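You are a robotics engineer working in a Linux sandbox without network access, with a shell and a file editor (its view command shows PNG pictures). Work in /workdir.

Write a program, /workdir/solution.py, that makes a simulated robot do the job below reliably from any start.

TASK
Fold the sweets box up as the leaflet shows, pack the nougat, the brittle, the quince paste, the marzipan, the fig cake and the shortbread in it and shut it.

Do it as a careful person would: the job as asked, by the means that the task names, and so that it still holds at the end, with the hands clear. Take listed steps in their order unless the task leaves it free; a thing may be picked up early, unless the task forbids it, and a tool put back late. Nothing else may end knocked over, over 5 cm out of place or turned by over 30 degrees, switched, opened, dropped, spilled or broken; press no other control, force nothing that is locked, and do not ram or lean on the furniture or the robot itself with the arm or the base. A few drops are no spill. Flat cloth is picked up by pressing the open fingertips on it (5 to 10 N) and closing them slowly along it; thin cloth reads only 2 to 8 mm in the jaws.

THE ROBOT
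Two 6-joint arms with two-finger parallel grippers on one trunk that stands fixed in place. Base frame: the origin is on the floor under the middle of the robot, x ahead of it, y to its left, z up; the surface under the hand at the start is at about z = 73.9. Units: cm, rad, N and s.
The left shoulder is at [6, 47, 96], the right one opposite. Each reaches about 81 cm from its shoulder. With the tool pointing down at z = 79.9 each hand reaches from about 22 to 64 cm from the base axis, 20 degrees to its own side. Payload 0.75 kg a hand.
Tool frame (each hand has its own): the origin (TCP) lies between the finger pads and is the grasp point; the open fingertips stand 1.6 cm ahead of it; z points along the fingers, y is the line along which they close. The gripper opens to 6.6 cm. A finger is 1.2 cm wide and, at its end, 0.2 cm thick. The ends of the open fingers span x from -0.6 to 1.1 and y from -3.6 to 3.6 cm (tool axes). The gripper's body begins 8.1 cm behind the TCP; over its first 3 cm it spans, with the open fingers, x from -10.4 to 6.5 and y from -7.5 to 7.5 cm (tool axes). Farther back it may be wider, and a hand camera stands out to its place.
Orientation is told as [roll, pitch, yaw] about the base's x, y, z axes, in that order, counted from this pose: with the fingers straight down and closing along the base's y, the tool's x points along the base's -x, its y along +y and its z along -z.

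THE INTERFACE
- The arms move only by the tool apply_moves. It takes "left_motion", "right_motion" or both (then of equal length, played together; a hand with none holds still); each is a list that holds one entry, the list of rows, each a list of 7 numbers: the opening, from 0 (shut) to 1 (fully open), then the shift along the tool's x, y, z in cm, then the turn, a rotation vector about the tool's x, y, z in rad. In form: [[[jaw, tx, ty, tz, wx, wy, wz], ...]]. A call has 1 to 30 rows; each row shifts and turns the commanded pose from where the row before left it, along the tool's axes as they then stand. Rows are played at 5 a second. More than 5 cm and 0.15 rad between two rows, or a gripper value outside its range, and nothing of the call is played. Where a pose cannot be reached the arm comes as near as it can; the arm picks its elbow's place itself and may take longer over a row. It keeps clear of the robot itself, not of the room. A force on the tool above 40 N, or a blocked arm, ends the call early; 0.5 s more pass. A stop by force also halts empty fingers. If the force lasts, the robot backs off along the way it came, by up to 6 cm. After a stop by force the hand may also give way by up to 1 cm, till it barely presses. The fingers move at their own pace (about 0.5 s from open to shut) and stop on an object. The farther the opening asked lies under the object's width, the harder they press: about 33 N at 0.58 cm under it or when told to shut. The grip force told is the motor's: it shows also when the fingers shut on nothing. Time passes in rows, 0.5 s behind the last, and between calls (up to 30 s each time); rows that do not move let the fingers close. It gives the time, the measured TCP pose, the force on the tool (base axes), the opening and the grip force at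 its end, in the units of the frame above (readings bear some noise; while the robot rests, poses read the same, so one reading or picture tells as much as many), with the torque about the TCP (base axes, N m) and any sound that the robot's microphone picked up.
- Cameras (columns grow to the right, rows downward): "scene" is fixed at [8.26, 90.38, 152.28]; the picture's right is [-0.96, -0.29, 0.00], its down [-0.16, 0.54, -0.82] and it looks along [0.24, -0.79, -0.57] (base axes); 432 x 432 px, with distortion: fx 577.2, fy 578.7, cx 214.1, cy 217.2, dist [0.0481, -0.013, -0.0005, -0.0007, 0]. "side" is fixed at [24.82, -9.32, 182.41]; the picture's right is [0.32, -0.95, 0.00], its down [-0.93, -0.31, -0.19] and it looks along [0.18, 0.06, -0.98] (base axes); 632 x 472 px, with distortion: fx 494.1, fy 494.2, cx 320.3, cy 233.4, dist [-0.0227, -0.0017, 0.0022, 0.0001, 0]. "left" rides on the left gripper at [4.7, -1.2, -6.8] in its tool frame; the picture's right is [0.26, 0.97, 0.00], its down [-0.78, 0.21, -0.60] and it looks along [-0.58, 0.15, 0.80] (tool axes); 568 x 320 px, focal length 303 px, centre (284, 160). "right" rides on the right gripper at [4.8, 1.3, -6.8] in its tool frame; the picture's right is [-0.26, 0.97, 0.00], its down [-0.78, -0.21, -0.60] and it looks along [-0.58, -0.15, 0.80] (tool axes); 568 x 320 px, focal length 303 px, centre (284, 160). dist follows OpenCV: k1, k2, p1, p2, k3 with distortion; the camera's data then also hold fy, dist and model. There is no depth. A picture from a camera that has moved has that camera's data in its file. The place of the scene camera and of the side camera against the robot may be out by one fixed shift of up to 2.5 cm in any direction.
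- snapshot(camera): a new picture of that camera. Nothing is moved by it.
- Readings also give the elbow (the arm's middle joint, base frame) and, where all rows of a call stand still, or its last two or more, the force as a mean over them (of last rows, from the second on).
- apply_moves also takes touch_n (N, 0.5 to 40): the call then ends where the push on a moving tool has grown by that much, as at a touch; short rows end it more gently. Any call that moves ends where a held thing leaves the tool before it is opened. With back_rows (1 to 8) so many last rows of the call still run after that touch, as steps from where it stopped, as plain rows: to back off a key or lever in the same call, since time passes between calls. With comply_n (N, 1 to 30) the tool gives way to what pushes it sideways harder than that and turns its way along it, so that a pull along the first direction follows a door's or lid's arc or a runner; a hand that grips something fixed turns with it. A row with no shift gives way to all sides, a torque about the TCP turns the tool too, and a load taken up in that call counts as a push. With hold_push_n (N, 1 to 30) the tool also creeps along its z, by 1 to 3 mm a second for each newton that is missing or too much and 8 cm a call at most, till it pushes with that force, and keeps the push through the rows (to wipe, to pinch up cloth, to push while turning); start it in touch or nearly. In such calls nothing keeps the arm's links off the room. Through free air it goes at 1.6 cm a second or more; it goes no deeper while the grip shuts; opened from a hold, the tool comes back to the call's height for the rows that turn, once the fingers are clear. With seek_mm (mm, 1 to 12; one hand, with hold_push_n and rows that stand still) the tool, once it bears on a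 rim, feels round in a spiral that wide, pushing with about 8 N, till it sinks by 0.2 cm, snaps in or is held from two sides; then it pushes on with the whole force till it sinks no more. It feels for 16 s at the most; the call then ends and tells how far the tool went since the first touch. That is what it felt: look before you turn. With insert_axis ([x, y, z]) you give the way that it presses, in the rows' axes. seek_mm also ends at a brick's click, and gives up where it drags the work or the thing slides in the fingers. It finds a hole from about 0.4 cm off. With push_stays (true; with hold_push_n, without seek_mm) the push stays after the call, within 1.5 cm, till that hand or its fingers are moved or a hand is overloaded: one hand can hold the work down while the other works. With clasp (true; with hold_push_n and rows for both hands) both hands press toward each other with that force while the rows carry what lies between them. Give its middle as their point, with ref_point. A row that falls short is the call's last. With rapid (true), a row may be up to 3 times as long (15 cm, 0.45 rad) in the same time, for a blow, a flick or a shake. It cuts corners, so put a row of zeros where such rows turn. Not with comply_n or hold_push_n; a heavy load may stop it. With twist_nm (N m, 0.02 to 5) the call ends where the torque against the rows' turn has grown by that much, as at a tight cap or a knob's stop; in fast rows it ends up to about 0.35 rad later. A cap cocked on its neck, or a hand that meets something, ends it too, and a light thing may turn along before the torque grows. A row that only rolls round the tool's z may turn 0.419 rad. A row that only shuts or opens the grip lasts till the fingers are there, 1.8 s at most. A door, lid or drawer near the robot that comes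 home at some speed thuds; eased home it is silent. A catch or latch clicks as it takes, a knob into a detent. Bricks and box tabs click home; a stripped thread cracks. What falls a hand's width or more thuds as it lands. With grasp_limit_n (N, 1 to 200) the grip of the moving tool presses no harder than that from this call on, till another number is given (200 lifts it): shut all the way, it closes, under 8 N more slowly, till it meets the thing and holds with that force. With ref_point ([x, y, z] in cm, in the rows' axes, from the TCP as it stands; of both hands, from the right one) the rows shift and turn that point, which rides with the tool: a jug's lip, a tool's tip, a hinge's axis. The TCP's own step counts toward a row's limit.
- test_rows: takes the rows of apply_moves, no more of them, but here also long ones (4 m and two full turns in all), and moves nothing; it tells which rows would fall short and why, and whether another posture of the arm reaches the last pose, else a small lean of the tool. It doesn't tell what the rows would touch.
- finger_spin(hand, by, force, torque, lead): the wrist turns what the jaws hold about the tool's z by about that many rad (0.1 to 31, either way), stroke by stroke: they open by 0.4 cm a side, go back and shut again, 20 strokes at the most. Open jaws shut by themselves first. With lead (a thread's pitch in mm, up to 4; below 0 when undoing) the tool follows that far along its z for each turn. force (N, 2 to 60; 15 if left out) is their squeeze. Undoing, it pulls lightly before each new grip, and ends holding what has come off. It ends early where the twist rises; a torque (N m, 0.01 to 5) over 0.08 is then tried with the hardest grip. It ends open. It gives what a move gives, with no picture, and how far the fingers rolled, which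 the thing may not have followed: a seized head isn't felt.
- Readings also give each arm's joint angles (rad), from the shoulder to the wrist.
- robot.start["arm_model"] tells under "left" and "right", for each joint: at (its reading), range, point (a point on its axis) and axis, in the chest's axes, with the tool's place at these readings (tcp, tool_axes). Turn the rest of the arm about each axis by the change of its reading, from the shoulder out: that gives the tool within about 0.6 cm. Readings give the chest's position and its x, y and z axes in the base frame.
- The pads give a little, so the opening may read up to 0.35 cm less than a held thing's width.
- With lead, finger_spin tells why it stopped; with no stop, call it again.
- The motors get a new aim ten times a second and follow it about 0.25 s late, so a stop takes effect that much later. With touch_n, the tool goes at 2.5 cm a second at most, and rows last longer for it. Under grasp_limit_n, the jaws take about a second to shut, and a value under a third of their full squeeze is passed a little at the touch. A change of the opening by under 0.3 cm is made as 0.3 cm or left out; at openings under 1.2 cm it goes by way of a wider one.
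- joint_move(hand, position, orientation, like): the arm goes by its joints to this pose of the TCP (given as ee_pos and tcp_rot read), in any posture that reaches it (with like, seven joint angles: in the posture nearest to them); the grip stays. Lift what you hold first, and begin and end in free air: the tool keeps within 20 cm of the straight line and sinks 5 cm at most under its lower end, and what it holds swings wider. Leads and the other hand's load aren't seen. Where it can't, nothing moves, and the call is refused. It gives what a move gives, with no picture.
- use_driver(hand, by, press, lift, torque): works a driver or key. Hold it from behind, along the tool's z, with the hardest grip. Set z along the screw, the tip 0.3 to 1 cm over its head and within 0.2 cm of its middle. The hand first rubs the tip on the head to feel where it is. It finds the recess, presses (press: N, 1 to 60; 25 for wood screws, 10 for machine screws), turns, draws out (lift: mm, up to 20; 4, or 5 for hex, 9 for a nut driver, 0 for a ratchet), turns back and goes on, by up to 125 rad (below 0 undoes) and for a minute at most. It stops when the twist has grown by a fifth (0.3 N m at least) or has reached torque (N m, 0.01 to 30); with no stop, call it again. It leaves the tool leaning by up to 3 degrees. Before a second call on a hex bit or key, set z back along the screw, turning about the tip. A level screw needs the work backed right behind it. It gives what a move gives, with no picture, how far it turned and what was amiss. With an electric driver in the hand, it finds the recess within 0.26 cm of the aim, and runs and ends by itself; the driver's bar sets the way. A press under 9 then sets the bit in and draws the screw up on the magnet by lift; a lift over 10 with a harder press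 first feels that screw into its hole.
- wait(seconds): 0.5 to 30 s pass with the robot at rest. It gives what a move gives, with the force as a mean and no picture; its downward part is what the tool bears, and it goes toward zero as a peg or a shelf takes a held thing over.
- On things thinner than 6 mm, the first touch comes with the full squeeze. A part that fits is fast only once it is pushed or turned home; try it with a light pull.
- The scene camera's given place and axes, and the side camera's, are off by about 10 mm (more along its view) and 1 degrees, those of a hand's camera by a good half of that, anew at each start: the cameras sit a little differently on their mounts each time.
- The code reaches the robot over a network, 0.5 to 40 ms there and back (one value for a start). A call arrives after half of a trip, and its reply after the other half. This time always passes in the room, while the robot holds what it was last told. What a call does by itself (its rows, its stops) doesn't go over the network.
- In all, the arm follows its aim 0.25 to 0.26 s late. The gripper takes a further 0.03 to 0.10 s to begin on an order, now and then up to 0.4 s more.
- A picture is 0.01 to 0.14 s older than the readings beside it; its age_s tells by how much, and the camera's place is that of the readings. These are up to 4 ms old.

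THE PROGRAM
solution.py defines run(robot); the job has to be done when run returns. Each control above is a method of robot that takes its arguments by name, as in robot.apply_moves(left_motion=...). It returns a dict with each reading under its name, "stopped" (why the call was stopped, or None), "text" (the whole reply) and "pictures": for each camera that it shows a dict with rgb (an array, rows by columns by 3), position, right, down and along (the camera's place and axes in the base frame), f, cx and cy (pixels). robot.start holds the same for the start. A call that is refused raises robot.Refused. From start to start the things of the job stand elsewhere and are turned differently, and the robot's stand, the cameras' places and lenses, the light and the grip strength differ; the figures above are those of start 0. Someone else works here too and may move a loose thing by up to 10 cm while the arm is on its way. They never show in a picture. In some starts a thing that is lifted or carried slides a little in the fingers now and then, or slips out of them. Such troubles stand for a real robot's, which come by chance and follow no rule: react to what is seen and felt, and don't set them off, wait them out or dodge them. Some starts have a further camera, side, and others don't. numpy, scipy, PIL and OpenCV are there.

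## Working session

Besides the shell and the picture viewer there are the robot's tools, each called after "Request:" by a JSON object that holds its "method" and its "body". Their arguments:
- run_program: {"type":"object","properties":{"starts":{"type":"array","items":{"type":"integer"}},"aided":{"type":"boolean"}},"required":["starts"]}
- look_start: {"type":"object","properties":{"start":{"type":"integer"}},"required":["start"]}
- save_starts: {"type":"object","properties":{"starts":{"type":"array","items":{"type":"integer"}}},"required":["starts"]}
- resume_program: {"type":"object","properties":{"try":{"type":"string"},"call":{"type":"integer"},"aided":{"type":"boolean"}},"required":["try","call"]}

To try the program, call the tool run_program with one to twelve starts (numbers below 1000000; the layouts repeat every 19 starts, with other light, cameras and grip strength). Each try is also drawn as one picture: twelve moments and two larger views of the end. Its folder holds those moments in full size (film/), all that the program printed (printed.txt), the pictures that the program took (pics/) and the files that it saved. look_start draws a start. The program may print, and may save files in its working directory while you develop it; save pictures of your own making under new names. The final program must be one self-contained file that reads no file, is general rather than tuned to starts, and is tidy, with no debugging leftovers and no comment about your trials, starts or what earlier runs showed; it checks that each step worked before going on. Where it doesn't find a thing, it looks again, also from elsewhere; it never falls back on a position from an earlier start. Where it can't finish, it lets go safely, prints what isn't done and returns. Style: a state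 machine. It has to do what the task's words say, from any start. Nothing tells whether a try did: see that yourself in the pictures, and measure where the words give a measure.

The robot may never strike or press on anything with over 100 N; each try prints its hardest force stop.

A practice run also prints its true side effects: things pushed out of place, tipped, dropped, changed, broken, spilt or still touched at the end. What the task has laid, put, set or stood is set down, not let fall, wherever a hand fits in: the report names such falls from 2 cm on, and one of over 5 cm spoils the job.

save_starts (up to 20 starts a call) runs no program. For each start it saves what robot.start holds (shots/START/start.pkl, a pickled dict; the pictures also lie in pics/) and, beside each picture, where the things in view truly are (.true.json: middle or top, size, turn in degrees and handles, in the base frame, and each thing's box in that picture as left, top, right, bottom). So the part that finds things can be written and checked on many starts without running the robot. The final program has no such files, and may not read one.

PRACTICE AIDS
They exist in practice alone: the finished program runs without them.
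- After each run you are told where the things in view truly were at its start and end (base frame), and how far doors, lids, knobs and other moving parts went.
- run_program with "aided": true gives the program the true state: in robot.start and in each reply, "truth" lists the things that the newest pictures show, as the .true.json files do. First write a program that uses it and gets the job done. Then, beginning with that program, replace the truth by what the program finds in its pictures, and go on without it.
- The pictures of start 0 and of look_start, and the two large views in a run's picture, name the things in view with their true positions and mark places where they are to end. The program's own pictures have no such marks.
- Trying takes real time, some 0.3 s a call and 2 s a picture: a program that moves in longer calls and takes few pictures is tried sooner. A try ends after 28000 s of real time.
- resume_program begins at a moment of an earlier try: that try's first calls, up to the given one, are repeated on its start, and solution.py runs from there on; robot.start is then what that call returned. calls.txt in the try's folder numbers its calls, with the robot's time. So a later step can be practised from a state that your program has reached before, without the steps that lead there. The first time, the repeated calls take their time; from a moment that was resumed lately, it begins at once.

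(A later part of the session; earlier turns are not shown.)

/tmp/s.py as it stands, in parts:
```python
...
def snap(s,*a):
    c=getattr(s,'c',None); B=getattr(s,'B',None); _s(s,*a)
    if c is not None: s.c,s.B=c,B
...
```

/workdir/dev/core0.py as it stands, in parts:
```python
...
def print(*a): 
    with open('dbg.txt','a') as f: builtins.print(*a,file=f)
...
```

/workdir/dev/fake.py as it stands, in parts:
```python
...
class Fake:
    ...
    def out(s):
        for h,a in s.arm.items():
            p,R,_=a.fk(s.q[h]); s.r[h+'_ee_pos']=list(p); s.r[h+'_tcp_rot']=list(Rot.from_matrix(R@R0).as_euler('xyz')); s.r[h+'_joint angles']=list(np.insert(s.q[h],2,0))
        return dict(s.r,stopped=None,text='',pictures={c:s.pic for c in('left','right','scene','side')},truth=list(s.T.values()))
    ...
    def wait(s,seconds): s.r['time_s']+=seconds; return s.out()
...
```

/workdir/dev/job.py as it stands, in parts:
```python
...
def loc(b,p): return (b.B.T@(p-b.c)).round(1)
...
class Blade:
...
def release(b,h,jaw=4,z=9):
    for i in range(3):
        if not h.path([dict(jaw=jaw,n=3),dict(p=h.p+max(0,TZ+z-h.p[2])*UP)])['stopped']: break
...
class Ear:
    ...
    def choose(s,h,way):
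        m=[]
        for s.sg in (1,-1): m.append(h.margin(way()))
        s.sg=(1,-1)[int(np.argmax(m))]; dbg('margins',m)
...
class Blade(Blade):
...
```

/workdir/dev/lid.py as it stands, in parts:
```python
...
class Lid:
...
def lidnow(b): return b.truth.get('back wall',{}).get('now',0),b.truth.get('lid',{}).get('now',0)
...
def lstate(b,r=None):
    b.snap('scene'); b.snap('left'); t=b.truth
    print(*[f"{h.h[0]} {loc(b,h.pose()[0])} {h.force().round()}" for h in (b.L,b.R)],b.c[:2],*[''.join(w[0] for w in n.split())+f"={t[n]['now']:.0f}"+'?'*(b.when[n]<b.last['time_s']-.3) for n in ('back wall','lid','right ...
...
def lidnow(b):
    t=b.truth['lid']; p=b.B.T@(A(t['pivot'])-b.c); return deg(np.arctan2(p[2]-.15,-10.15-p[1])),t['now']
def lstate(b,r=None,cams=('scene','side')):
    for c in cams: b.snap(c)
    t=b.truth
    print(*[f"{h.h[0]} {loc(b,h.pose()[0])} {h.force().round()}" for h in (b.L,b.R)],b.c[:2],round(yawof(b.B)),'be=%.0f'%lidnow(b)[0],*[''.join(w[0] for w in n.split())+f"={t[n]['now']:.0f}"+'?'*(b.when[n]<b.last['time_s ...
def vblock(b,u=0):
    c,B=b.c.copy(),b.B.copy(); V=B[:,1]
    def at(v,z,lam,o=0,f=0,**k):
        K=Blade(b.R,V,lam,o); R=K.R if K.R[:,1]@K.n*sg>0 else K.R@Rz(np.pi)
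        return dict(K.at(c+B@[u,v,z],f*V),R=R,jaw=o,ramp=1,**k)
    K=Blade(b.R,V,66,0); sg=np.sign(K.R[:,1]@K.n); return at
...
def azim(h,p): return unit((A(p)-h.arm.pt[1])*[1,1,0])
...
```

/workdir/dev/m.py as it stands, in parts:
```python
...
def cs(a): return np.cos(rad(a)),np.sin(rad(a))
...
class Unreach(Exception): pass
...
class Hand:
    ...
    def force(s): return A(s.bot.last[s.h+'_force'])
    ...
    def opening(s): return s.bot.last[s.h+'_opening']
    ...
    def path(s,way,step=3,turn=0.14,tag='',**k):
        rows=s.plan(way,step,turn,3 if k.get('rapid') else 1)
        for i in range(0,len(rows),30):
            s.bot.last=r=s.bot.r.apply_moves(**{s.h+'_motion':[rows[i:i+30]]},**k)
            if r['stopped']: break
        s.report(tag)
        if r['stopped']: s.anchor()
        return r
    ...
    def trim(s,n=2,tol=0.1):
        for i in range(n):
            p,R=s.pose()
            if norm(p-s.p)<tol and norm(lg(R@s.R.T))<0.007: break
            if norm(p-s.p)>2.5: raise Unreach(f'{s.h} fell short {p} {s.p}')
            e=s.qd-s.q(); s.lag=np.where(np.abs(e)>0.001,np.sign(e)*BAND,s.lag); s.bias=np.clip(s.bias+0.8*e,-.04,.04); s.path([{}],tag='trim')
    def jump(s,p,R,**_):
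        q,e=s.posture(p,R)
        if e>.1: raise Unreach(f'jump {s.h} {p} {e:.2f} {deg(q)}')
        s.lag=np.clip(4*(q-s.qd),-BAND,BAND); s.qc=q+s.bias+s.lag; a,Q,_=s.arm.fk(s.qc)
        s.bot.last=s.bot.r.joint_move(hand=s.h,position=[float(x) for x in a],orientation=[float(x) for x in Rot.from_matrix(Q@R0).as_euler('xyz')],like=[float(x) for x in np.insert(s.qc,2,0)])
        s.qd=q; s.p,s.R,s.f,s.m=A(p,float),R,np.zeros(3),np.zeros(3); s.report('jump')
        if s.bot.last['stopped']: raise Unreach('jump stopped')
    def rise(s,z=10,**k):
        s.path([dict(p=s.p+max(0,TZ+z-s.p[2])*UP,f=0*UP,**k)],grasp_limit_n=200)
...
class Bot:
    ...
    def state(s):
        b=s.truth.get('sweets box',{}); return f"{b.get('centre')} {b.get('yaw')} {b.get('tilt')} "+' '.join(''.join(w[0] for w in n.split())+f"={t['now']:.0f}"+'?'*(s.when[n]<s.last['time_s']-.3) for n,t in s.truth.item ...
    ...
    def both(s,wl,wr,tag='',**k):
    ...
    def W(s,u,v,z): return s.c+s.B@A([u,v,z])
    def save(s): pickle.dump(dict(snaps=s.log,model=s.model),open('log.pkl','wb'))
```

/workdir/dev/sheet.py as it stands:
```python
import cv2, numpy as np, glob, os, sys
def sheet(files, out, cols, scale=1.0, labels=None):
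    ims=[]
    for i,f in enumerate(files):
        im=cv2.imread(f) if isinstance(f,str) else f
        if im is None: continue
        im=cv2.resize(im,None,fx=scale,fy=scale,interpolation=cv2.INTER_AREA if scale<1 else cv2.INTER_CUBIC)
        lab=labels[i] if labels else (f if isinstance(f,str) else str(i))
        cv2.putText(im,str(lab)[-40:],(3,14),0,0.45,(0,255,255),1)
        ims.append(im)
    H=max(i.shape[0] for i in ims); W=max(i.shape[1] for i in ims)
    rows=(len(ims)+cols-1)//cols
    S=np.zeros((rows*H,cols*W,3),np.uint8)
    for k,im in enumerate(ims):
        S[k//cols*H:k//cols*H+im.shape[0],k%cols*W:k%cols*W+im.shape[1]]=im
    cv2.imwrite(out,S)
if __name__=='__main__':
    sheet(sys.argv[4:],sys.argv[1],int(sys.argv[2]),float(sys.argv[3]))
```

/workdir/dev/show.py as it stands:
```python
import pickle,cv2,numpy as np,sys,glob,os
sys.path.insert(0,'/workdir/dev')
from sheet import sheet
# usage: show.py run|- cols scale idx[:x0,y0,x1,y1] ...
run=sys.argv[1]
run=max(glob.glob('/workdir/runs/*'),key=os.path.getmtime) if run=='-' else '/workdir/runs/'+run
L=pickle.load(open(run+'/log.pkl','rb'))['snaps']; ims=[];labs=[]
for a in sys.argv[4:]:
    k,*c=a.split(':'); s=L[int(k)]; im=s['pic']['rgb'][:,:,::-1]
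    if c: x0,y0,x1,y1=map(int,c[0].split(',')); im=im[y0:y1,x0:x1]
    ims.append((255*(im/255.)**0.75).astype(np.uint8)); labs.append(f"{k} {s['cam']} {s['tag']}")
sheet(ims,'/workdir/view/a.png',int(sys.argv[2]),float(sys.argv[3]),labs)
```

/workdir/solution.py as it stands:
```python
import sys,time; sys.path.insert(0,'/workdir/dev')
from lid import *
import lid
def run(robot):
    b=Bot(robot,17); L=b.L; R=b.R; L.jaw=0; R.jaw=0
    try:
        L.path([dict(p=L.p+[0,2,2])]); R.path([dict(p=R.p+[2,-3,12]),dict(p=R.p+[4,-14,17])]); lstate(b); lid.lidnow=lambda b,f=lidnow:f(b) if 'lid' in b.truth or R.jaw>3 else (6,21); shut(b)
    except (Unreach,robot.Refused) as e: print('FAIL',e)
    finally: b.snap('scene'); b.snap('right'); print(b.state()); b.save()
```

View /workdir/view/a.png

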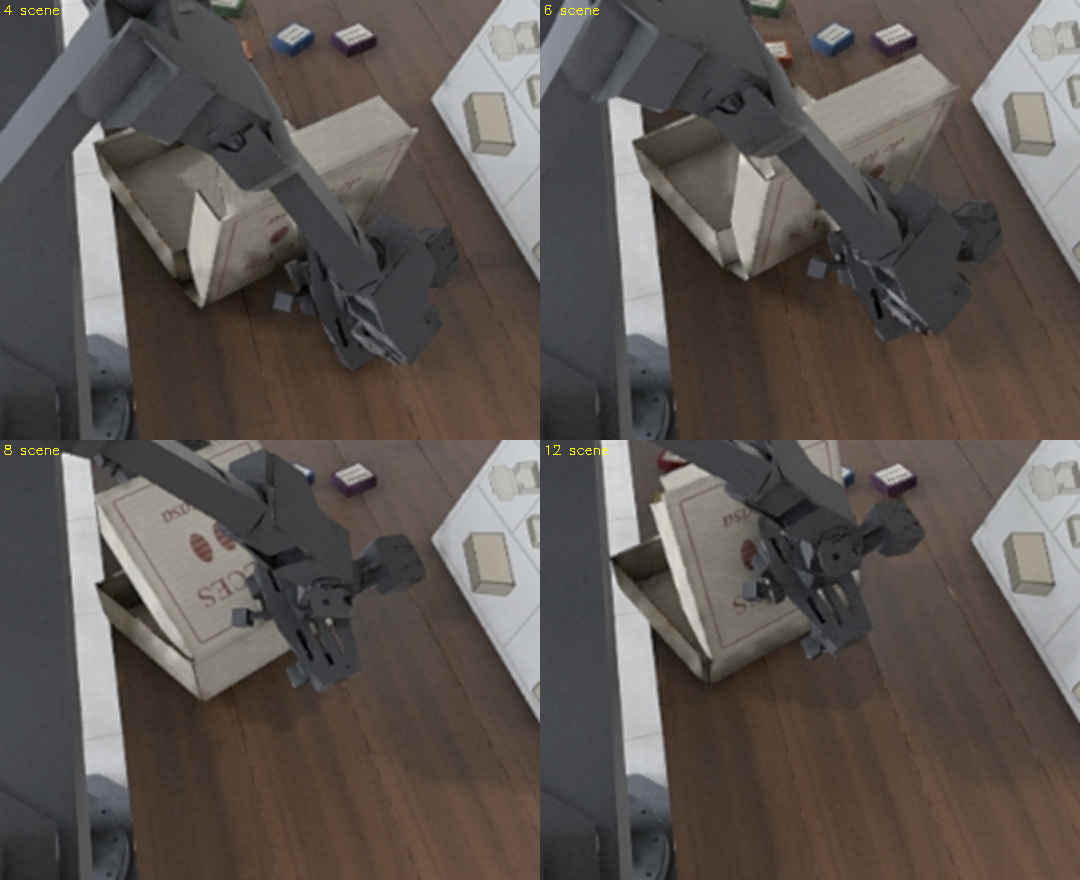

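```bash
cd /workdir; cat >> dev/lid.py <<'EOF'
def shut(b):
    L,R=b.L,b.R; c0=b.c.copy(); V=b.B[:,1]
    t=b.W(0,8.8,5.25); K=Blade(L,azim(L,t),56,0); L.path([dict(f=O),K.at(t+2.5*UP,jaw=0)]); L.trim(); L.path([K.at(t,n=3),K.at(t,-4*UP,n=2),K.at(t,-13*UP,n=2)]); lstate(b)
    at=vblock(b); be,la=lidnow(b); e=Lid(b,be,la); t=loc(b,e.H+16.5*e.e-1.5*e.n); R.rise(22,jaw=0)
    R.jump(**at(t[1]-10,t[2]+9,66)); R.path([at(t[1]-10,t[2],66),at(t[1],t[2],66)]); R.trim()
    def step(r):
        lstate(b,r)
        if norm(b.c-c0)>3: raise Unreach('box moved')
        if R.force()[2]>18 or R.force()@V<-15: raise Unreach('jam')
    step(R.path([at(-24,13,66),at(-18,13,66),at(-15.5,9,66,n=3),at(-14.5,4.3,66,n=4)])); step(R.path([at(-10.4,4.2,66,f=2,n=6)]))
    step(R.path([at(-10.4,4.2,66,6.6,f=2,n=5),at(-10.4,4.2,28,6.6,f=2,n=8)])); L.path([dict(f=O,n=2),K.at(b.W(0,10,7)),K.at(b.W(0,14,8))])
    step(R.path([at(-10.6,4.2,21,6.6,f=0,n=3)])); la=lidnow(b)[1]
    def tuck(la,d=0,r=2.0): return K.at(b.W(0,-10.15+19.3*cs(la)[1]+d,max(5.7,5.05+19.3*cs(la)[0]-r)))
    L.path([tuck(la,3.5)]); L.trim(); step(L.path([dict(tuck(la,0),n=5)]))
    for l,lam in ((la+(82-la)/2,21-(82-la)/2),(82,21-(82-la))): step(b.both([dict(tuck(l,-.1),n=4)],[at(-10.6,4.2,lam,6.6,n=4)]))
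    step(L.path([K.at(b.W(0,12,8),n=3)])); step(R.path([at(-10.4,4.2,8,6.6,f=0,n=4)]))
    t=b.W(0,7.5,5.3); K=Blade(L,azim(L,t),38,0); L.path([K.at(t+3*UP)]); L.trim(); lstate(b,L.path([K.at(t,n=3),K.at(t,-4*UP,n=2)]))
    for P in (10,18): lstate(b,L.path([K.at(t,-P*UP,n=3)]))
    R.path([dict(p=R.p-2*V+3*UP,f=O,n=3),dict(p=R.p-2*V+12*UP)]); lstate(b); L.path([K.at(t,n=2),K.at(t+2*UP,n=4),K.at(t+8*UP+6*V)]); b.last=b.r.wait(seconds=5); lstate(b,b.last)
EOF
cat /tmp/s.py; cat dev/fake.py; python3 /tmp/s.py 086 1 2>&1 | tail -5 | cut -c1-200
```

```text
import sys; sys.path.insert(0,'/workdir/dev')
import lid
lid.lidnow=lambda b:(6,21) if b.R.jaw<3 else (90,70)
_s=lid.Bot.snap
def snap(s,*a):
    c=getattr(s,'c',None); B=getattr(s,'B',None); _s(s,*a)
    if c is not None: s.c,s.B=c,B
lid.Bot.snap=snap
import runpy; runpy.run_path('/workdir/dev/fake.py',run_name='__main__')
"""Kinematic stand-in for the robot: catches python errors and unreachable poses before a real run.
usage: python3 dev/fake.py RUN  (starts from the last snapshot of that run)"""
import sys,pickle,os; sys.path.insert(0,'/workdir/dev')
from m import *
class Fake:
    class Refused(Exception): pass
    def __init__(s,run,k=-1):
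        L=pickle.load(open(f'/workdir/runs/{run}/log.pkl','rb')); s.r=dict(L['snaps'][k]['read']); s.T={}
        for x in L['snaps'][:k]+[L['snaps'][k]]: s.T.update(x['truth'])
        s.pic=L['snaps'][k]['pic']; s.arm={h:Arm(L['model'][h]) for h in('left','right')}; s.q={h:A(s.r[h+'_joint angles'])[IDX] for h in s.arm}; s.start=s.out(); s.worst={}
    def out(s):
        for h,a in s.arm.items():
            p,R,_=a.fk(s.q[h]); s.r[h+'_ee_pos']=list(p); s.r[h+'_tcp_rot']=list(Rot.from_matrix(R@R0).as_euler('xyz')); s.r[h+'_joint angles']=list(np.insert(s.q[h],2,0))
        return dict(s.r,stopped=None,text='',pictures={c:s.pic for c in('left','right','scene','side')},truth=list(s.T.values()))
    def apply_moves(s,left_motion=None,right_motion=None,**k):
        for h,mo in(('left',left_motion),('right',right_motion)):
            if not mo: continue
            assert 1<=len(mo[0])<=30; p,R,_=s.arm[h].fk(s.q[h])
            for r in mo[0]: p=p+R@r[1:4]; R=R@rv(r[4:]); s.q[h],e=s.arm[h].ik(p,R,s.q[h]); s.r[h+'_opening']=round(max(.19,r[0]*6.6),2)
        s.r['time_s']+=.5+.2*len((left_motion or right_motion)[0]); return s.out()
    def joint_move(s,hand,position,orientation,like):
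        s.q[hand]=A(like)[IDX]; s.r['time_s']+=3; return s.out()
    def wait(s,seconds): s.r['time_s']+=seconds; return s.out()
    def snapshot(s,camera): return s.out()
if __name__=='__main__':
    import runpy; os.makedirs('/tmp/fake',exist_ok=True); os.chdir('/tmp/fake'); open('dbg.txt','w')
    Hand.trim=lambda s,*a,**k:None
    f=Fake(sys.argv[1],int(sys.argv[2]) if sys.argv[2:] else -1); t=f.r['time_s']; runpy.run_path('/workdir/solution.py')['run'](f); print('sim s',f.r['time_s']-t)
    f=Fake(sys.argv[1],int(sys.argv[2]) if sys.argv[2:] else -1); t=f.r['time_s']; runpy.run_path('/workdir/solution.py')['run'](f); print('sim s',f.r['time_s']-t)
  File "/workdir/dev/fake.py", line 8, in __init__
    L=pickle.load(open(f'/workdir/runs/{run}/log.pkl','rb')); s.r=dict(L['snaps'][k]['read']); s.T={}
                  ~~~~^^^^^^^^^^^^^^^^^^^^^^^^^^^^^^^^^^^^^
FileNotFoundError: [Errno 2] No such file or directory: '/workdir/runs/086/log.pkl'
```

```bash
cd /workdir; python3 /tmp/s.py 086_start17 1 2>&1 | tail -4 | cut -c1-200
```

```text
l [-0.3 10.5  0.7] [ 2. -4. -4.] r [ 0.2 -9.  17.3] [ 3.  1. -2.] [ 33.4 -15.2] 18 be=90 la=70 wt=89 rbe=82 lbe=78 
l [ 0.  13.5 13.7] [ 2. -4. -4.] r [ 0.2 -9.  17.3] [ 3.  1. -2.] [ 33.4 -15.2] 18 be=90 la=70 wt=89 rbe=82 lbe=78 []
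[33.4, -15.2, 74.0] -162.0 0 wt=89 fw=89 iw=90 rs=89 ls=89 rbe=82 lbe=78 bw=6
sim s 43.30000000000007
```

Request:
{"method": "resume_program", "body": {"try": "083_start17", "call": 763, "aided": true}}

```text
start 17: the program ran to its end; ended at 838 s after 23 calls; force stops 0; side effects: sweets box lid is still touched; sweets box roll is still touched; picture: runs/087_start17/film.png
truly, at the start (base frame, cm): sweets box middle [41.2, -15.1, 74.0], turned -179.0 degrees; nougat middle [28.4, 10.8, 74.8], turned 5.0 degrees; sweets box inside top [41.2, -15.3, 74.2], turned -179.0 degrees; brittle middle [29.3, 21.3, 74.8], turned -24.0 degrees; quince paste middle [39.0, 9.9, 74.8], turned -4.0 degrees; marzipan middle [40.4, 23.0, 74.8], turned -30.0 degrees; fig cake middle [56.7, 9.2, 74.8], turned 20.0 degrees; shortbread middle [48.5, 11.5, 74.8], turned 36.0 degrees; sweets box inner wall middle [40.9, 3.0, 74.0], turned to 0.0 degrees (shut 90.0, open 0.0); sweets box right side middle [28.6, -15.4, 74.0], turned to 0.0 degrees (shut 90.0, open 0.0); sweets box wall top middle [40.9, 0.3, 74.0], turned to -0.0 degrees (shut 90.0, open 0.0); sweets box right front ear middle [28.4, -2.6, 74.0], turned to -0.0 degrees (shut 90.0, open 0.0); sweets box front wall middle [41.0, -2.5, 74.0], turned to -0.0 degrees (shut 90.0, open 0.0); sweets box right back ear middle [28.8, -27.9, 74.0], turned to 0.0 degrees (shut 90.0, open 0.0); sweets box back wall middle [41.4, -27.8, 74.0], turned to -0.0 degrees (shut 90.0, open 0.0); sweets box left side middle [53.8, -14.9, 74.0], turned to 0.0 degrees (shut 90.0, open 0.0)
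truly, at the end (base frame, cm): sweets box middle [33.3, -14.9, 74.0], turned -162.0 degrees; nougat middle [28.4, 10.8, 74.8], turned 5.0 degrees; sweets box inside top [33.3, -15.0, 74.2], turned -162.0 degrees; brittle middle [29.3, 21.3, 74.8], turned -24.0 degrees; quince paste middle [39.0, 9.9, 74.8], turned -4.0 degrees; marzipan middle [40.4, 23.0, 74.8], turned -30.0 degrees; fig cake middle [56.7, 9.2, 74.8], turned 20.0 degrees; shortbread middle [48.5, 11.5, 74.8], turned 36.0 degrees; sweets box wall top middle [30.3, -5.6, 79.0], turned to 89.0 degrees (shut 90.0, open 0.0); sweets box front wall middle [30.2, -5.2, 76.5], turned to 90.6 degrees (shut 90.0, open 0.0); sweets box inner wall middle [30.4, -5.9, 76.5], turned to 90.1 degrees (shut 90.0, open 0.0); sweets box back wall middle [37.1, -26.7, 75.0], turned to 21.6 degrees (shut 90.0, open 0.0); sweets box lid middle [36.9, -26.1, 85.1], turned to 86.1 degrees (shut 90.0, open 0.0); sweets box left back ear middle [43.5, -22.4, 76.5], turned to 80.4 degrees (shut 90.0, open 0.0); sweets box right back ear middle [29.3, -26.9, 76.5], turned to 81.5 degrees (shut 90.0, open 0.0); sweets box left lid wing middle [45.4, -21.3, 84.8], turned to 93.3 degrees (shut 90.0, open 0.0)
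truly, parts that move: sweets box inner wall turns from 90 (shut) to 0 (open) degrees: 0 at the start, 0 to 90.1 on the way, 90.1 at the end; sweets box right side turns from 90 (shut) to 0 (open) degrees: 0 at the start, 0 to 89.2 on the way, 89.2 at the end; sweets box wall top turns from 90 (shut) to 0 (open) degrees: -0 at the start, -0 to 89.2 on the way, 89 at the end; sweets box right front ear turns from 90 (shut) to 0 (open) degrees: -0 at the start, -0 to -0 on the way, -0 at the end; sweets box front wall turns from 90 (shut) to 0 (open) degrees: -0 at the start, -0 to 90.6 on the way, 90.6 at the end; sweets box right back ear turns from 90 (shut) to 0 (open) degrees: 0 at the start, 0 to 81.5 on the way, 81.5 at the end; sweets box back wall turns from 90 (shut) to 0 (open) degrees: -0 at the start, -0 to 21.6 on the way, 21.6 at the end; sweets box left side turns from 90 (shut) to 0 (open) degrees: 0 at the start, 0 to 89.2 on the way, 89.2 at the end
l [-0.7 11.5  9.6] [ 2. -4. -4.] r [ 5.7 -4.1 28.1] [ 3.  1. -2.] [ 33.4 -15.2] 18 be=21 la=9 wt=89 rbe=82 lbe=78 
l [0.1 8.7 5.1] [ 1. -2. 14.] r [ 5.6 -4.1 28.3] [ 2.  1. -1.] [ 33.4 -15.2] 18 be=6 la=21 wt=89 rbe=82 lbe=78 
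l [0.1 8.7 5.1] [ 0.  1. 17.] r [  0.2 -15.3   4.7] [-1. -4.  3.] [ 33.4 -15.2] 18 be=20 la=66 llw=93 wt=89 rbe=82 lbe=79 []
l [0.1 8.4 5.1] [-2.  5. 19.] r [  1.5 -14.    5. ] [ 10. -17.   3.] [ 33.3 -14.9] 18 be=21 la=86 llw=93 wt=89 rbe=82 lbe=80 []
FAIL jam
[33.3, -14.9, 74.0] -162.0 0 wt=89 fw=91 iw=90 rs=89? ls=89? rbe=82 lbe=80 bw=22 l=86 llw=93
```

```bash
cd /workdir
cat >> dev/lid.py <<'EOF'
def turn_ear(b,sd,fb,a0,e0=0,r=3.6,d=4.4,top=166,hold=4):
    h=b.R; E=Ear(b,sd,fb); out=[]
    turn=lambda:[E.at(a0,e,r,d,0) for e in np.linspace(e0,top,9)]
    E.choose(h,turn); h.rise(16,jaw=3.5); h.jump(**E.at(a0,e0,12,d,0)); h.path([E.at(a0,e0,7,d,0)]); h.trim(); h.path([E.at(a0,e0,r,d,0,n=3),dict(jaw=0,n=3)],grasp_limit_n=200); out.append((h.opening(),b.ang(E.name)))
    h.path(turn()+[dict(n=5*hold)]); out.append((h.opening(),b.ang(E.name),b.ang(E.side)))
    h.path([E.at(a0,e,r,d,0) for e in np.linspace(top-10,92,4)]); release(b,h,2.5); b.snap('right'); print('turn',*out,b.state())
EOF
cat > solution.py <<'EOF'
import sys,time; sys.path.insert(0,'/workdir/dev')
from lid import *
import lid
def run(robot):
    b=Bot(robot,17); L=b.L; R=b.R; L.jaw=0; R.jaw=0
    try:
        L.path([dict(p=L.p+[0,2,2])]); R.path([dict(p=R.p+[2,-3,12]),dict(p=R.p+[4,-14,17])]); lstate(b); lid.lidnow=lambda b,f=lidnow:f(b) if 'lid' in b.truth or R.jaw>3 else (6,21)
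        t=b.W(0,8.8,5.25); K=Blade(L,azim(L,t),56,0); L.path([dict(f=O),K.at(t+2.5*UP,jaw=0)]); L.trim(); L.path([K.at(t,n=3),K.at(t,-4*UP,n=2),K.at(t,-13*UP,n=2)])
        turn_ear(b,1,-1,89,78); turn_ear(b,-1,-1,89,82); shut(b)
    except (Unreach,robot.Refused) as e: print('FAIL',e)
    finally: b.snap('scene'); b.snap('right'); print(b.state()); b.save()
EOF
python3 /tmp/s.py 086_start17 1 2>&1 | tail -4 | cut -c1-200
```

```text
l [-0.3 10.5  0.7] [ 2. -4. -4.] r [ 0.2 -9.  17.3] [ 3.  1. -2.] [ 33.4 -15.2] 18 be=90 la=70 wt=89 rbe=82 lbe=78 
l [ 0.  13.5 13.7] [ 2. -4. -4.] r [ 0.2 -9.  17.3] [ 3.  1. -2.] [ 33.4 -15.2] 18 be=90 la=70 wt=89 rbe=82 lbe=78 []
[33.4, -15.2, 74.0] -162.0 0 wt=89 fw=89 iw=90 rs=89 ls=89 rbe=82 lbe=78 bw=6
sim s 85.10000000000014
```

Request:
{"method": "resume_program", "body": {"try": "083_start17", "call": 763, "aided": true}}

```text
start 17: the program ran to its end; ended at 890 s after 60 calls; force stops 0; side effects: sweets box roll is still touched; sweets box lid is still touched; picture: runs/088_start17/film.png
truly, at the start (base frame, cm): sweets box middle [41.2, -15.1, 74.0], turned -179.0 degrees; nougat middle [28.4, 10.8, 74.8], turned 5.0 degrees; sweets box inside top [41.2, -15.3, 74.2], turned -179.0 degrees; brittle middle [29.3, 21.3, 74.8], turned -24.0 degrees; quince paste middle [39.0, 9.9, 74.8], turned -4.0 degrees; marzipan middle [40.4, 23.0, 74.8], turned -30.0 degrees; fig cake middle [56.7, 9.2, 74.8], turned 20.0 degrees; shortbread middle [48.5, 11.5, 74.8], turned 36.0 degrees; sweets box inner wall middle [40.9, 3.0, 74.0], turned to 0.0 degrees (shut 90.0, open 0.0); sweets box right side middle [28.6, -15.4, 74.0], turned to 0.0 degrees (shut 90.0, open 0.0); sweets box wall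 top middle [40.9, 0.3, 74.0], turned to -0.0 degrees (shut 90.0, open 0.0); sweets box right front ear middle [28.4, -2.6, 74.0], turned to -0.0 degrees (shut 90.0, open 0.0); sweets box front wall middle [41.0, -2.5, 74.0], turned to -0.0 degrees (shut 90.0, open 0.0); sweets box right back ear middle [28.8, -27.9, 74.0], turned to 0.0 degrees (shut 90.0, open 0.0); sweets box back wall middle [41.4, -27.8, 74.0], turned to -0.0 degrees (shut 90.0, open 0.0); sweets box left side middle [53.8, -14.9, 74.0], turned to 0.0 degrees (shut 90.0, open 0.0)
truly, at the end (base frame, cm): sweets box middle [31.4, -9.3, 75.6], turned -162.0 degrees; nougat middle [28.4, 10.8, 74.8], turned 5.0 degrees; sweets box inside top [31.5, -9.4, 75.7], turned -162.0 degrees; brittle middle [29.3, 21.3, 74.8], turned -24.0 degrees; quince paste middle [39.0, 9.9, 74.8], turned -4.0 degrees; marzipan middle [40.4, 23.0, 74.8], turned -30.0 degrees; fig cake middle [56.7, 9.2, 74.8], turned 20.0 degrees; shortbread middle [48.5, 11.5, 74.8], turned 36.0 degrees; sweets box wall top middle [28.6, -0.7, 82.0], turned to 87.8 degrees (shut 90.0, open 0.0); sweets box front wall middle [28.4, -0.1, 79.6], turned to 89.4 degrees (shut 90.0, open 0.0); sweets box inner wall middle [28.6, -0.7, 79.5], turned to 91.3 degrees (shut 90.0, open 0.0); sweets box back wall middle [34.9, -19.7, 76.3], turned to 75.4 degrees (shut 90.0, open 0.0); sweets box lid middle [33.6, -15.9, 86.9], turned to 54.0 degrees (shut 90.0, open 0.0); sweets box left back ear middle [41.6, -16.4, 76.6], turned to 92.5 degrees (shut 90.0, open 0.0); sweets box right back ear middle [27.5, -21.0, 76.6], turned to 92.8 degrees (shut 90.0, open 0.0); sweets box left lid wing middle [42.2, -11.2, 86.2], turned to 93.2 degrees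 (shut 90.0, open 0.0)
truly, parts that move: sweets box inner wall turns from 90 (shut) to 0 (open) degrees: 0 at the start, 0 to 91.3 on the way, 91.3 at the end; sweets box right side turns from 90 (shut) to 0 (open) degrees: 0 at the start, 0 to 89.7 on the way, 89.7 at the end; sweets box wall top turns from 90 (shut) to 0 (open) degrees: -0 at the start, -0 to 89.2 on the way, 87.8 at the end; sweets box right front ear turns from 90 (shut) to 0 (open) degrees: -0 at the start, -0 to -0 on the way, -0 at the end; sweets box front wall turns from 90 (shut) to 0 (open) degrees: -0 at the start, -0 to 90.2 on the way, 89.4 at the end; sweets box right back ear turns from 90 (shut) to 0 (open) degrees: 0 at the start, 0 to 164.1 on the way, 92.8 at the end; sweets box back wall turns from 90 (shut) to 0 (open) degrees: -0 at the start, -0 to 90.6 on the way, 75.4 at the end; sweets box left side turns from 90 (shut) to 0 (open) degrees: 0 at the start, 0 to 89.4 on the way, 89.4 at the end
l [-0.7 11.5  9.6] [ 2. -4. -4.] r [ 5.7 -4.1 28.1] [ 3.  1. -2.] [ 33.4 -15.2] 18 be=21 la=9 wt=89 rbe=82 lbe=78 
turn (0.19, 77.9) (0.19, 165.2, 89.1) [33.4, -15.2, 74.0] -162.0 0 wt=89 fw=89 iw=90 rs=89 ls=89 rbe=82? lbe=92 bw=6 llw=93
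turn (0.19, 81.8) (0.19, 164.1, 89.1) [33.4, -15.2, 74.1] -162.0 0 wt=89 fw=89 iw=90 rs=90 ls=89 rbe=93 lbe=92? bw=6 llw=93? rlw=93
l [-0.1  9.   5.1] [ 1. -4. 12.] r [-5.9 -9.6  9.1] [-0.  0. -3.] [ 33.4 -15.1] 18 be=6 la=21 rlw=93 llw=93? wt=89 rbe=93 lbe=92? 
l [-0.1  8.9  5.1] [ 0. -2. 13.] r [ -0.  -15.1   4.6] [-3. -2.  3.] [ 33.3 -15. ] 18 be=35 la=35 rlw=93? llw=93 wt=89 rbe=93 lbe=92 []
l [-0.1  8.9  5.1] [ 0. -1. 14.] r [  0.3 -10.7   4.7] [ 4. -2. -2.] [ 33.3 -15. ] 18 be=87 la=32 rlw=93? llw=93 wt=89 rbe=93 lbe=92 []
l [-0.1  8.9  5.1] [ 1.  0. 15.] r [ 0.2 -7.5  6.2] [ 1. -3. -3.] [ 33.3 -15. ] 18 be=90 la=64 rlw=93? llw=93? lf=81 wt=89 rbe=93 lbe=93 []
l [-0.2  8.   8.2] [ 2. -4. -5.] r [  0.2 -14.    5.8] [ 1. -1. -1.] [31.4 -9.3] 18 be=68 la=54 rlw=93? llw=93 lf=81? wt=88 rbe=93 lbe=92 []
FAIL box moved
[31.4, -9.3, 75.6] -162.0 9 wt=88 fw=89 iw=91 rs=90? ls=89? rbe=93 lbe=92 bw=75 llw=93 rlw=93? l=54 lf=81?
```

```bash
cd /workdir; grep -n snap runs/088_start17/dbg.txt | tail -8 | cut -c1-170; tail -12 runs/088_start17/dbg.txt | grep -v snap | cut -c1-200;  python3 dev/show.py - 2 2 -6:60,130,330,350 -4:60,130,330,350 -5:150,150,420,400 -3:150,150,420,400
```

```text
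50:     snap 14 scene  [33.3, -15.0, 74.1] -162.0 0 wt=89 fw=90 iw=90 rs=90? ls=89? rbe=93 lbe=92 bw=87 llw=93 rlw=93? l=32
51:     snap 15 side  [33.3, -15.0, 74.1] -162.0 0 wt=89 fw=90 iw=90 rs=90? ls=89? rbe=93 lbe=92 bw=88 llw=93 rlw=93? l=32
53:     snap 16 scene  [33.3, -15.0, 74.1] -162.0 0 wt=89 fw=89 iw=90 rs=90? ls=89? rbe=93 lbe=92 bw=91 llw=93? rlw=93? l=64 lf=81
54:     snap 17 side  [33.3, -15.0, 74.1] -162.0 0 wt=89 fw=89 iw=90 rs=90? ls=89? rbe=93 lbe=93 bw=91 llw=93? rlw=93? l=64 lf=81
57:     snap 18 scene  [31.4, -9.3, 75.6] -162.0 9 wt=88 fw=89 iw=91 rs=90? ls=89? rbe=93 lbe=92 bw=75 llw=93 rlw=93? l=54 lf=81?
58:     snap 19 side  [31.4, -9.3, 75.6] -162.0 9 wt=88 fw=89 iw=91 rs=90? ls=89? rbe=93 lbe=92 bw=75 llw=93 rlw=93? l=54 lf=81?
59:     snap 20 scene  [31.4, -9.3, 75.6] -162.0 9 wt=88 fw=89 iw=91 rs=90? ls=89? rbe=93 lbe=92 bw=75 llw=93 rlw=93? l=54 lf=81?
60:     snap 21 right  [31.4, -9.3, 75.6] -162.0 9 wt=88 fw=89 iw=91 rs=90? ls=89? rbe=93 lbe=92 bw=75 llw=93 rlw=93? l=54 lf=81?
884.0 r  [ 36.9 -25.   78.6] e [ 0.3 -0.1  0.4] [ 0.4 -0.6 -0.7] F [ 4. -2. -2.] 14 j 0.0 19.4
887.2 r  [ 35.8 -22.   80.1] e [0.1 0.  0.4] [ 1.2  0.8 -2. ] F [ 1. -3. -3.] 15 j 6.59 0.1
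888.8 l  [28.8 -1.8 82.1] e [-0.2 -0.   0. ] [ 0.3 -0.  -0.5] F [ 2. -4. -5.] 0 j 0.0 20.8
890.0 r  [ 35.9 -22.5  79.7] e [ 0.2 -0.4  0.3] [ 0.4 -0.1 -0.9] F [ 1. -1. -1.] -5 j 6.59 0.1
```

View /workdir/view/a.png

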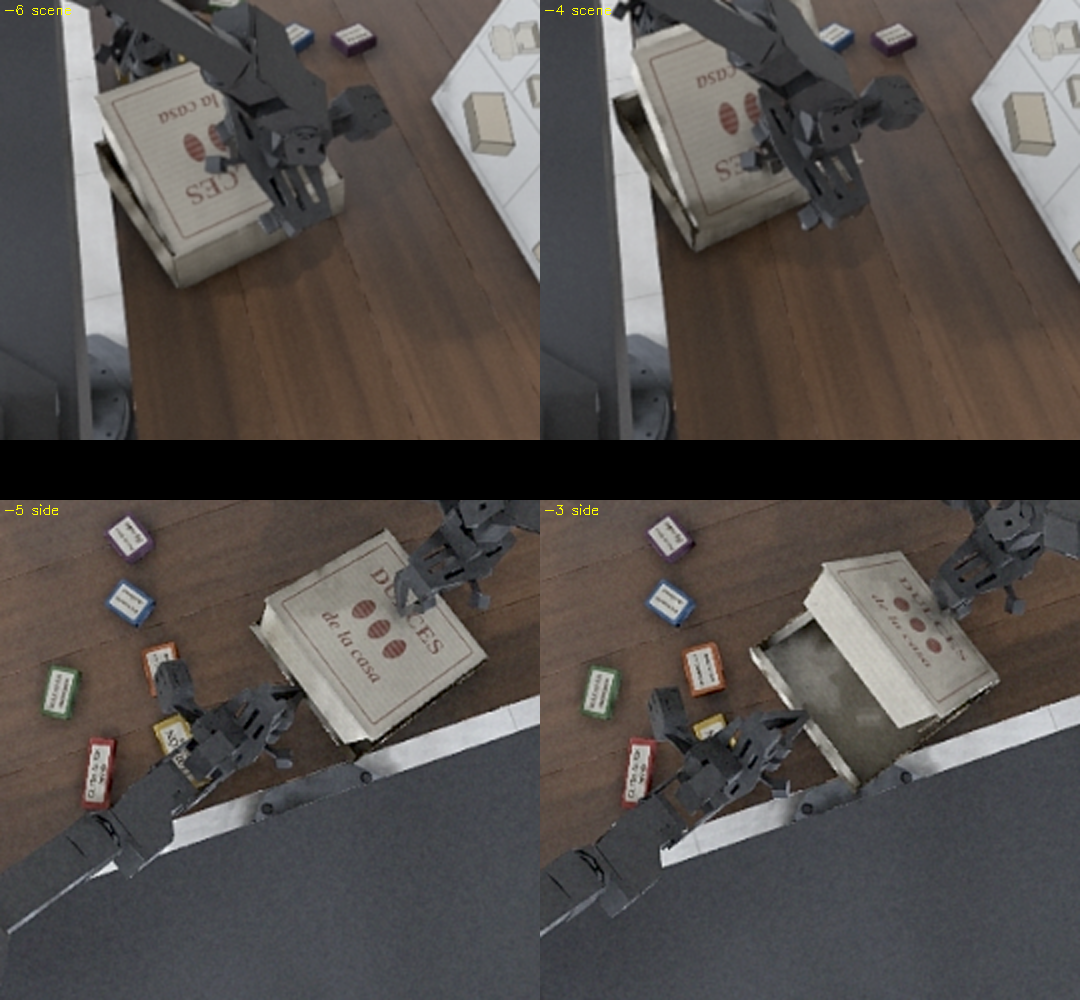

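```bash
cd /workdir
cat > /tmp/r1.py <<'EOF'
import sys,json,glob; sys.path.insert(0,'/workdir/dev')
from m import *
S=['nougat','brittle','quince paste','marzipan','fig cake','shortbread']
for st in range(19):
    T={}
    for f in glob.glob(f'/workdir/shots/{st}/pics/*.true.json'):
        d=json.load(open(f)); d=d if isinstance(d,list) else d.get('things',d.get('truth'))
        for t in d: T[t['name']]=t
    o=''
    for n in S:
        if n not in T: o+=' --'; continue
        t=T[n]; x,y=t['centre'][:2]; az=deg(np.arctan2(y-47,x-6)); o+=f" | {x:4.1f},{y:4.1f} {t['yaw']:3.0f} r{np.hypot(x-6,y-47):2.0f} d{t['yaw']-az:3.0f}"
    b=T['sweets box']; print(st,np.round(b['centre'][:2]),round(b['yaw']%360-180),o)
print(T['nougat'])
EOF
python3 /tmp/r1.py
```

```text
0 [ 50. -20.] 0  | 29.1, 2.4 -20 r50 d 43 | 27.6,17.9  23 r36 d 76 | 33.7, 9.6   2 r47 d 55 | 54.8, 5.8   9 r64 d 49 | 41.9, 7.6  12 r53 d 60 | 58.4,13.4  16 r62 d 49
1 [ 41. -17.] -4  | 41.2, 8.7  -7 r52 d 40 | 47.4,31.9  30 r44 d 50 | 52.3, 6.7  -7 r61 d 34 | 46.7,23.5  -8 r47 d 22 | 55.4,15.0  10 r59 d 43 | 59.2,22.9  17 r58 d 41
2 [ 40. -20.] 6  | 30.2,10.5  15 r44 d 71 | 34.2,23.1  34 r37 d 74 | 40.3, 9.3 -11 r51 d 37 | 44.0,16.3  12 r49 d 51 | 53.1, 7.5 -15 r61 d 25 | 53.9,21.2 -25 r54 d  3
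3 [ 37. -13.] 0  | 32.1,12.3   1 r43 d 54 | 31.9,22.7   2 r36 d 45 | 42.2,12.4   9 r50 d 53 | 42.3,19.7  23 r45 d 60 | 57.0, 9.4 -31 r63 d  5 | 53.8,22.6   1 r54 d 28
4 [ 41. -21.] 14  | 32.5, 5.5  17 r49 d 74 | 32.4,13.0  19 r43 d 71 | 43.6, 7.9  -1 r54 d 45 | 42.6,17.6 -20 r47 d 19 | 53.4,10.0 -16 r60 d 22 | 54.5,17.9   5 r57 d 36
5 [ 47. -24.] -21  | 37.5, 4.8  -3 r53 d 50 | 39.5,14.3 -22 r47 d 22 | 49.0, 2.0 -13 r62 d 33 | 49.0, 9.7 -10 r57 d 31 | 57.2, 6.5 -11 r65 d 27 | 57.0,18.2  21 r59 d 50
6 [ 42. -18.] 24  | 30.5,10.6   7 r44 d 63 | 29.2,18.5  -4 r37 d 47 | 43.4, 8.5   7 r54 d 53 | 44.3,15.8 -11 r49 d 28 | 54.5, 5.9 -23 r64 d 17 | 40.0,26.4  36 r40 d 67
7 [ 38. -21.] -27  | 29.2,11.6  15 r42 d 72 | 31.5,23.8 -13 r34 d 29 | 40.2, 8.7   5 r51 d 53 | 43.7,20.5 -19 r46 d 16 | 48.7, 9.0 -25 r57 d 17 | 56.8,11.9  36 r62 d 71
8 [ 38. -15.] -24  | 30.6,12.1 -17 r43 d 38 | 30.3,20.0  24 r36 d 72 | 44.3,13.0   7 r51 d 49 | 41.7,23.3  -5 r43 d 29 | 56.6, 4.9   5 r66 d 45 | 60.6,12.4  24 r65 d 56
9 [ 41. -16.] 32  | 29.5, 9.2  -5 r45 d 53 | 31.8,23.9   0 r35 d 42 | 40.7,10.9  -8 r50 d 38 | 41.4,21.5   0 r44 d 36 | 53.0, 8.3 -25 r61 d 14 | 49.1,17.0  14 r53 d 49
10 [ 39. -22.] -14  | 32.8, 9.3 -35 r46 d 20 | 27.6,20.7  -6 r34 d 45 | 43.5, 3.6   6 r57 d 55 | 41.7,22.5  -1 r43 d 33 | 57.2, 4.6   5 r66 d 45 | 52.9,17.3  -3 r56 d 29
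11 [ 43. -22.] -13  | 34.8, 7.4  17 r49 d 71 | 33.7,17.9 -10 r40 d 36 | 47.7, 9.6  -9 r56 d 33 | 45.9,20.5  16 r48 d 50 | 57.8, 1.8 -29 r69 d 12 | 58.5,17.5  28 r60 d 57
12 [ 35. -22.] -12  | 31.8, 4.2 -17 r50 d 42 | 30.3,18.0  17 r38 d 67 | 42.4, 8.6   9 r53 d 56 | 41.8,17.3   0 r47 d 40 | 51.1, 8.3 -20 r59 d 21 | 48.4,24.9  25 r48 d 53
13 [ 46. -22.] 2  | 32.8, 8.7 -37 r47 d 18 | 28.1,21.2 -17 r34 d 32 | 43.9,10.9   4 r52 d 48 | 42.1,20.7 -23 r45 d 13 | 52.3, 7.8  14 r61 d 54 | 62.1, 7.1  32 r69 d 67
14 [ 40. -16.] 3  | 33.1,10.0 -15 r46 d 39 | 40.0,17.1 -15 r45 d 26 | 55.3, 8.4  10 r63 d 48 | 50.1,16.4  10 r54 d 45 | 59.5,15.9  -5 r62 d 25 | 61.7,25.7  34 r60 d 55
15 [ 40. -14.] -11  | 31.2,12.7  -5 r43 d 49 | 36.1,25.6   0 r37 d 35 | 43.1,11.4  -3 r51 d 41 | 44.1,18.9 -14 r47 d 22 | 51.3,12.0  -4 r57 d 34 | 56.7,18.6  -6 r58 d 23
16 [ 38. -20.] 26  | 30.2, 6.4  17 r47 d 76 | 29.3,17.8 -11 r37 d 40 | 41.5, 8.7  14 r52 d 61 | 43.2,23.0   5 r44 d 38 | 55.5, 5.4  12 r65 d 52 | 56.9,17.2  31 r59 d 61
17 [ 41. -15.] 1  | 28.4,10.8   5 r43 d 63 | 29.3,21.3 -24 r35 d 24 | 39.0, 9.9  -4 r50 d 44 | 40.4,23.0 -30 r42 d  5 | 56.7, 9.2  20 r63 d 57 | 48.5,11.5  36 r55 d 76
18 [ 47. -15.] 5  | 37.9,11.7  15 r48 d 63 | 37.1,22.9  -5 r39 d 33 | 47.5,10.5   2 r55 d 43 | 46.2,19.6   1 r49 d 35 | 56.4, 9.6 -12 r63 d 25 | 57.7,17.8 -24 r59 d  5
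{'name': 'nougat', 'centre': [37.9, 11.7, 74.8], 'size': [9.0, 3.8, 1.8], 'yaw': 15.0, 'tilt': 0, 'foot_top_z': [73.9, 75.7]}
```

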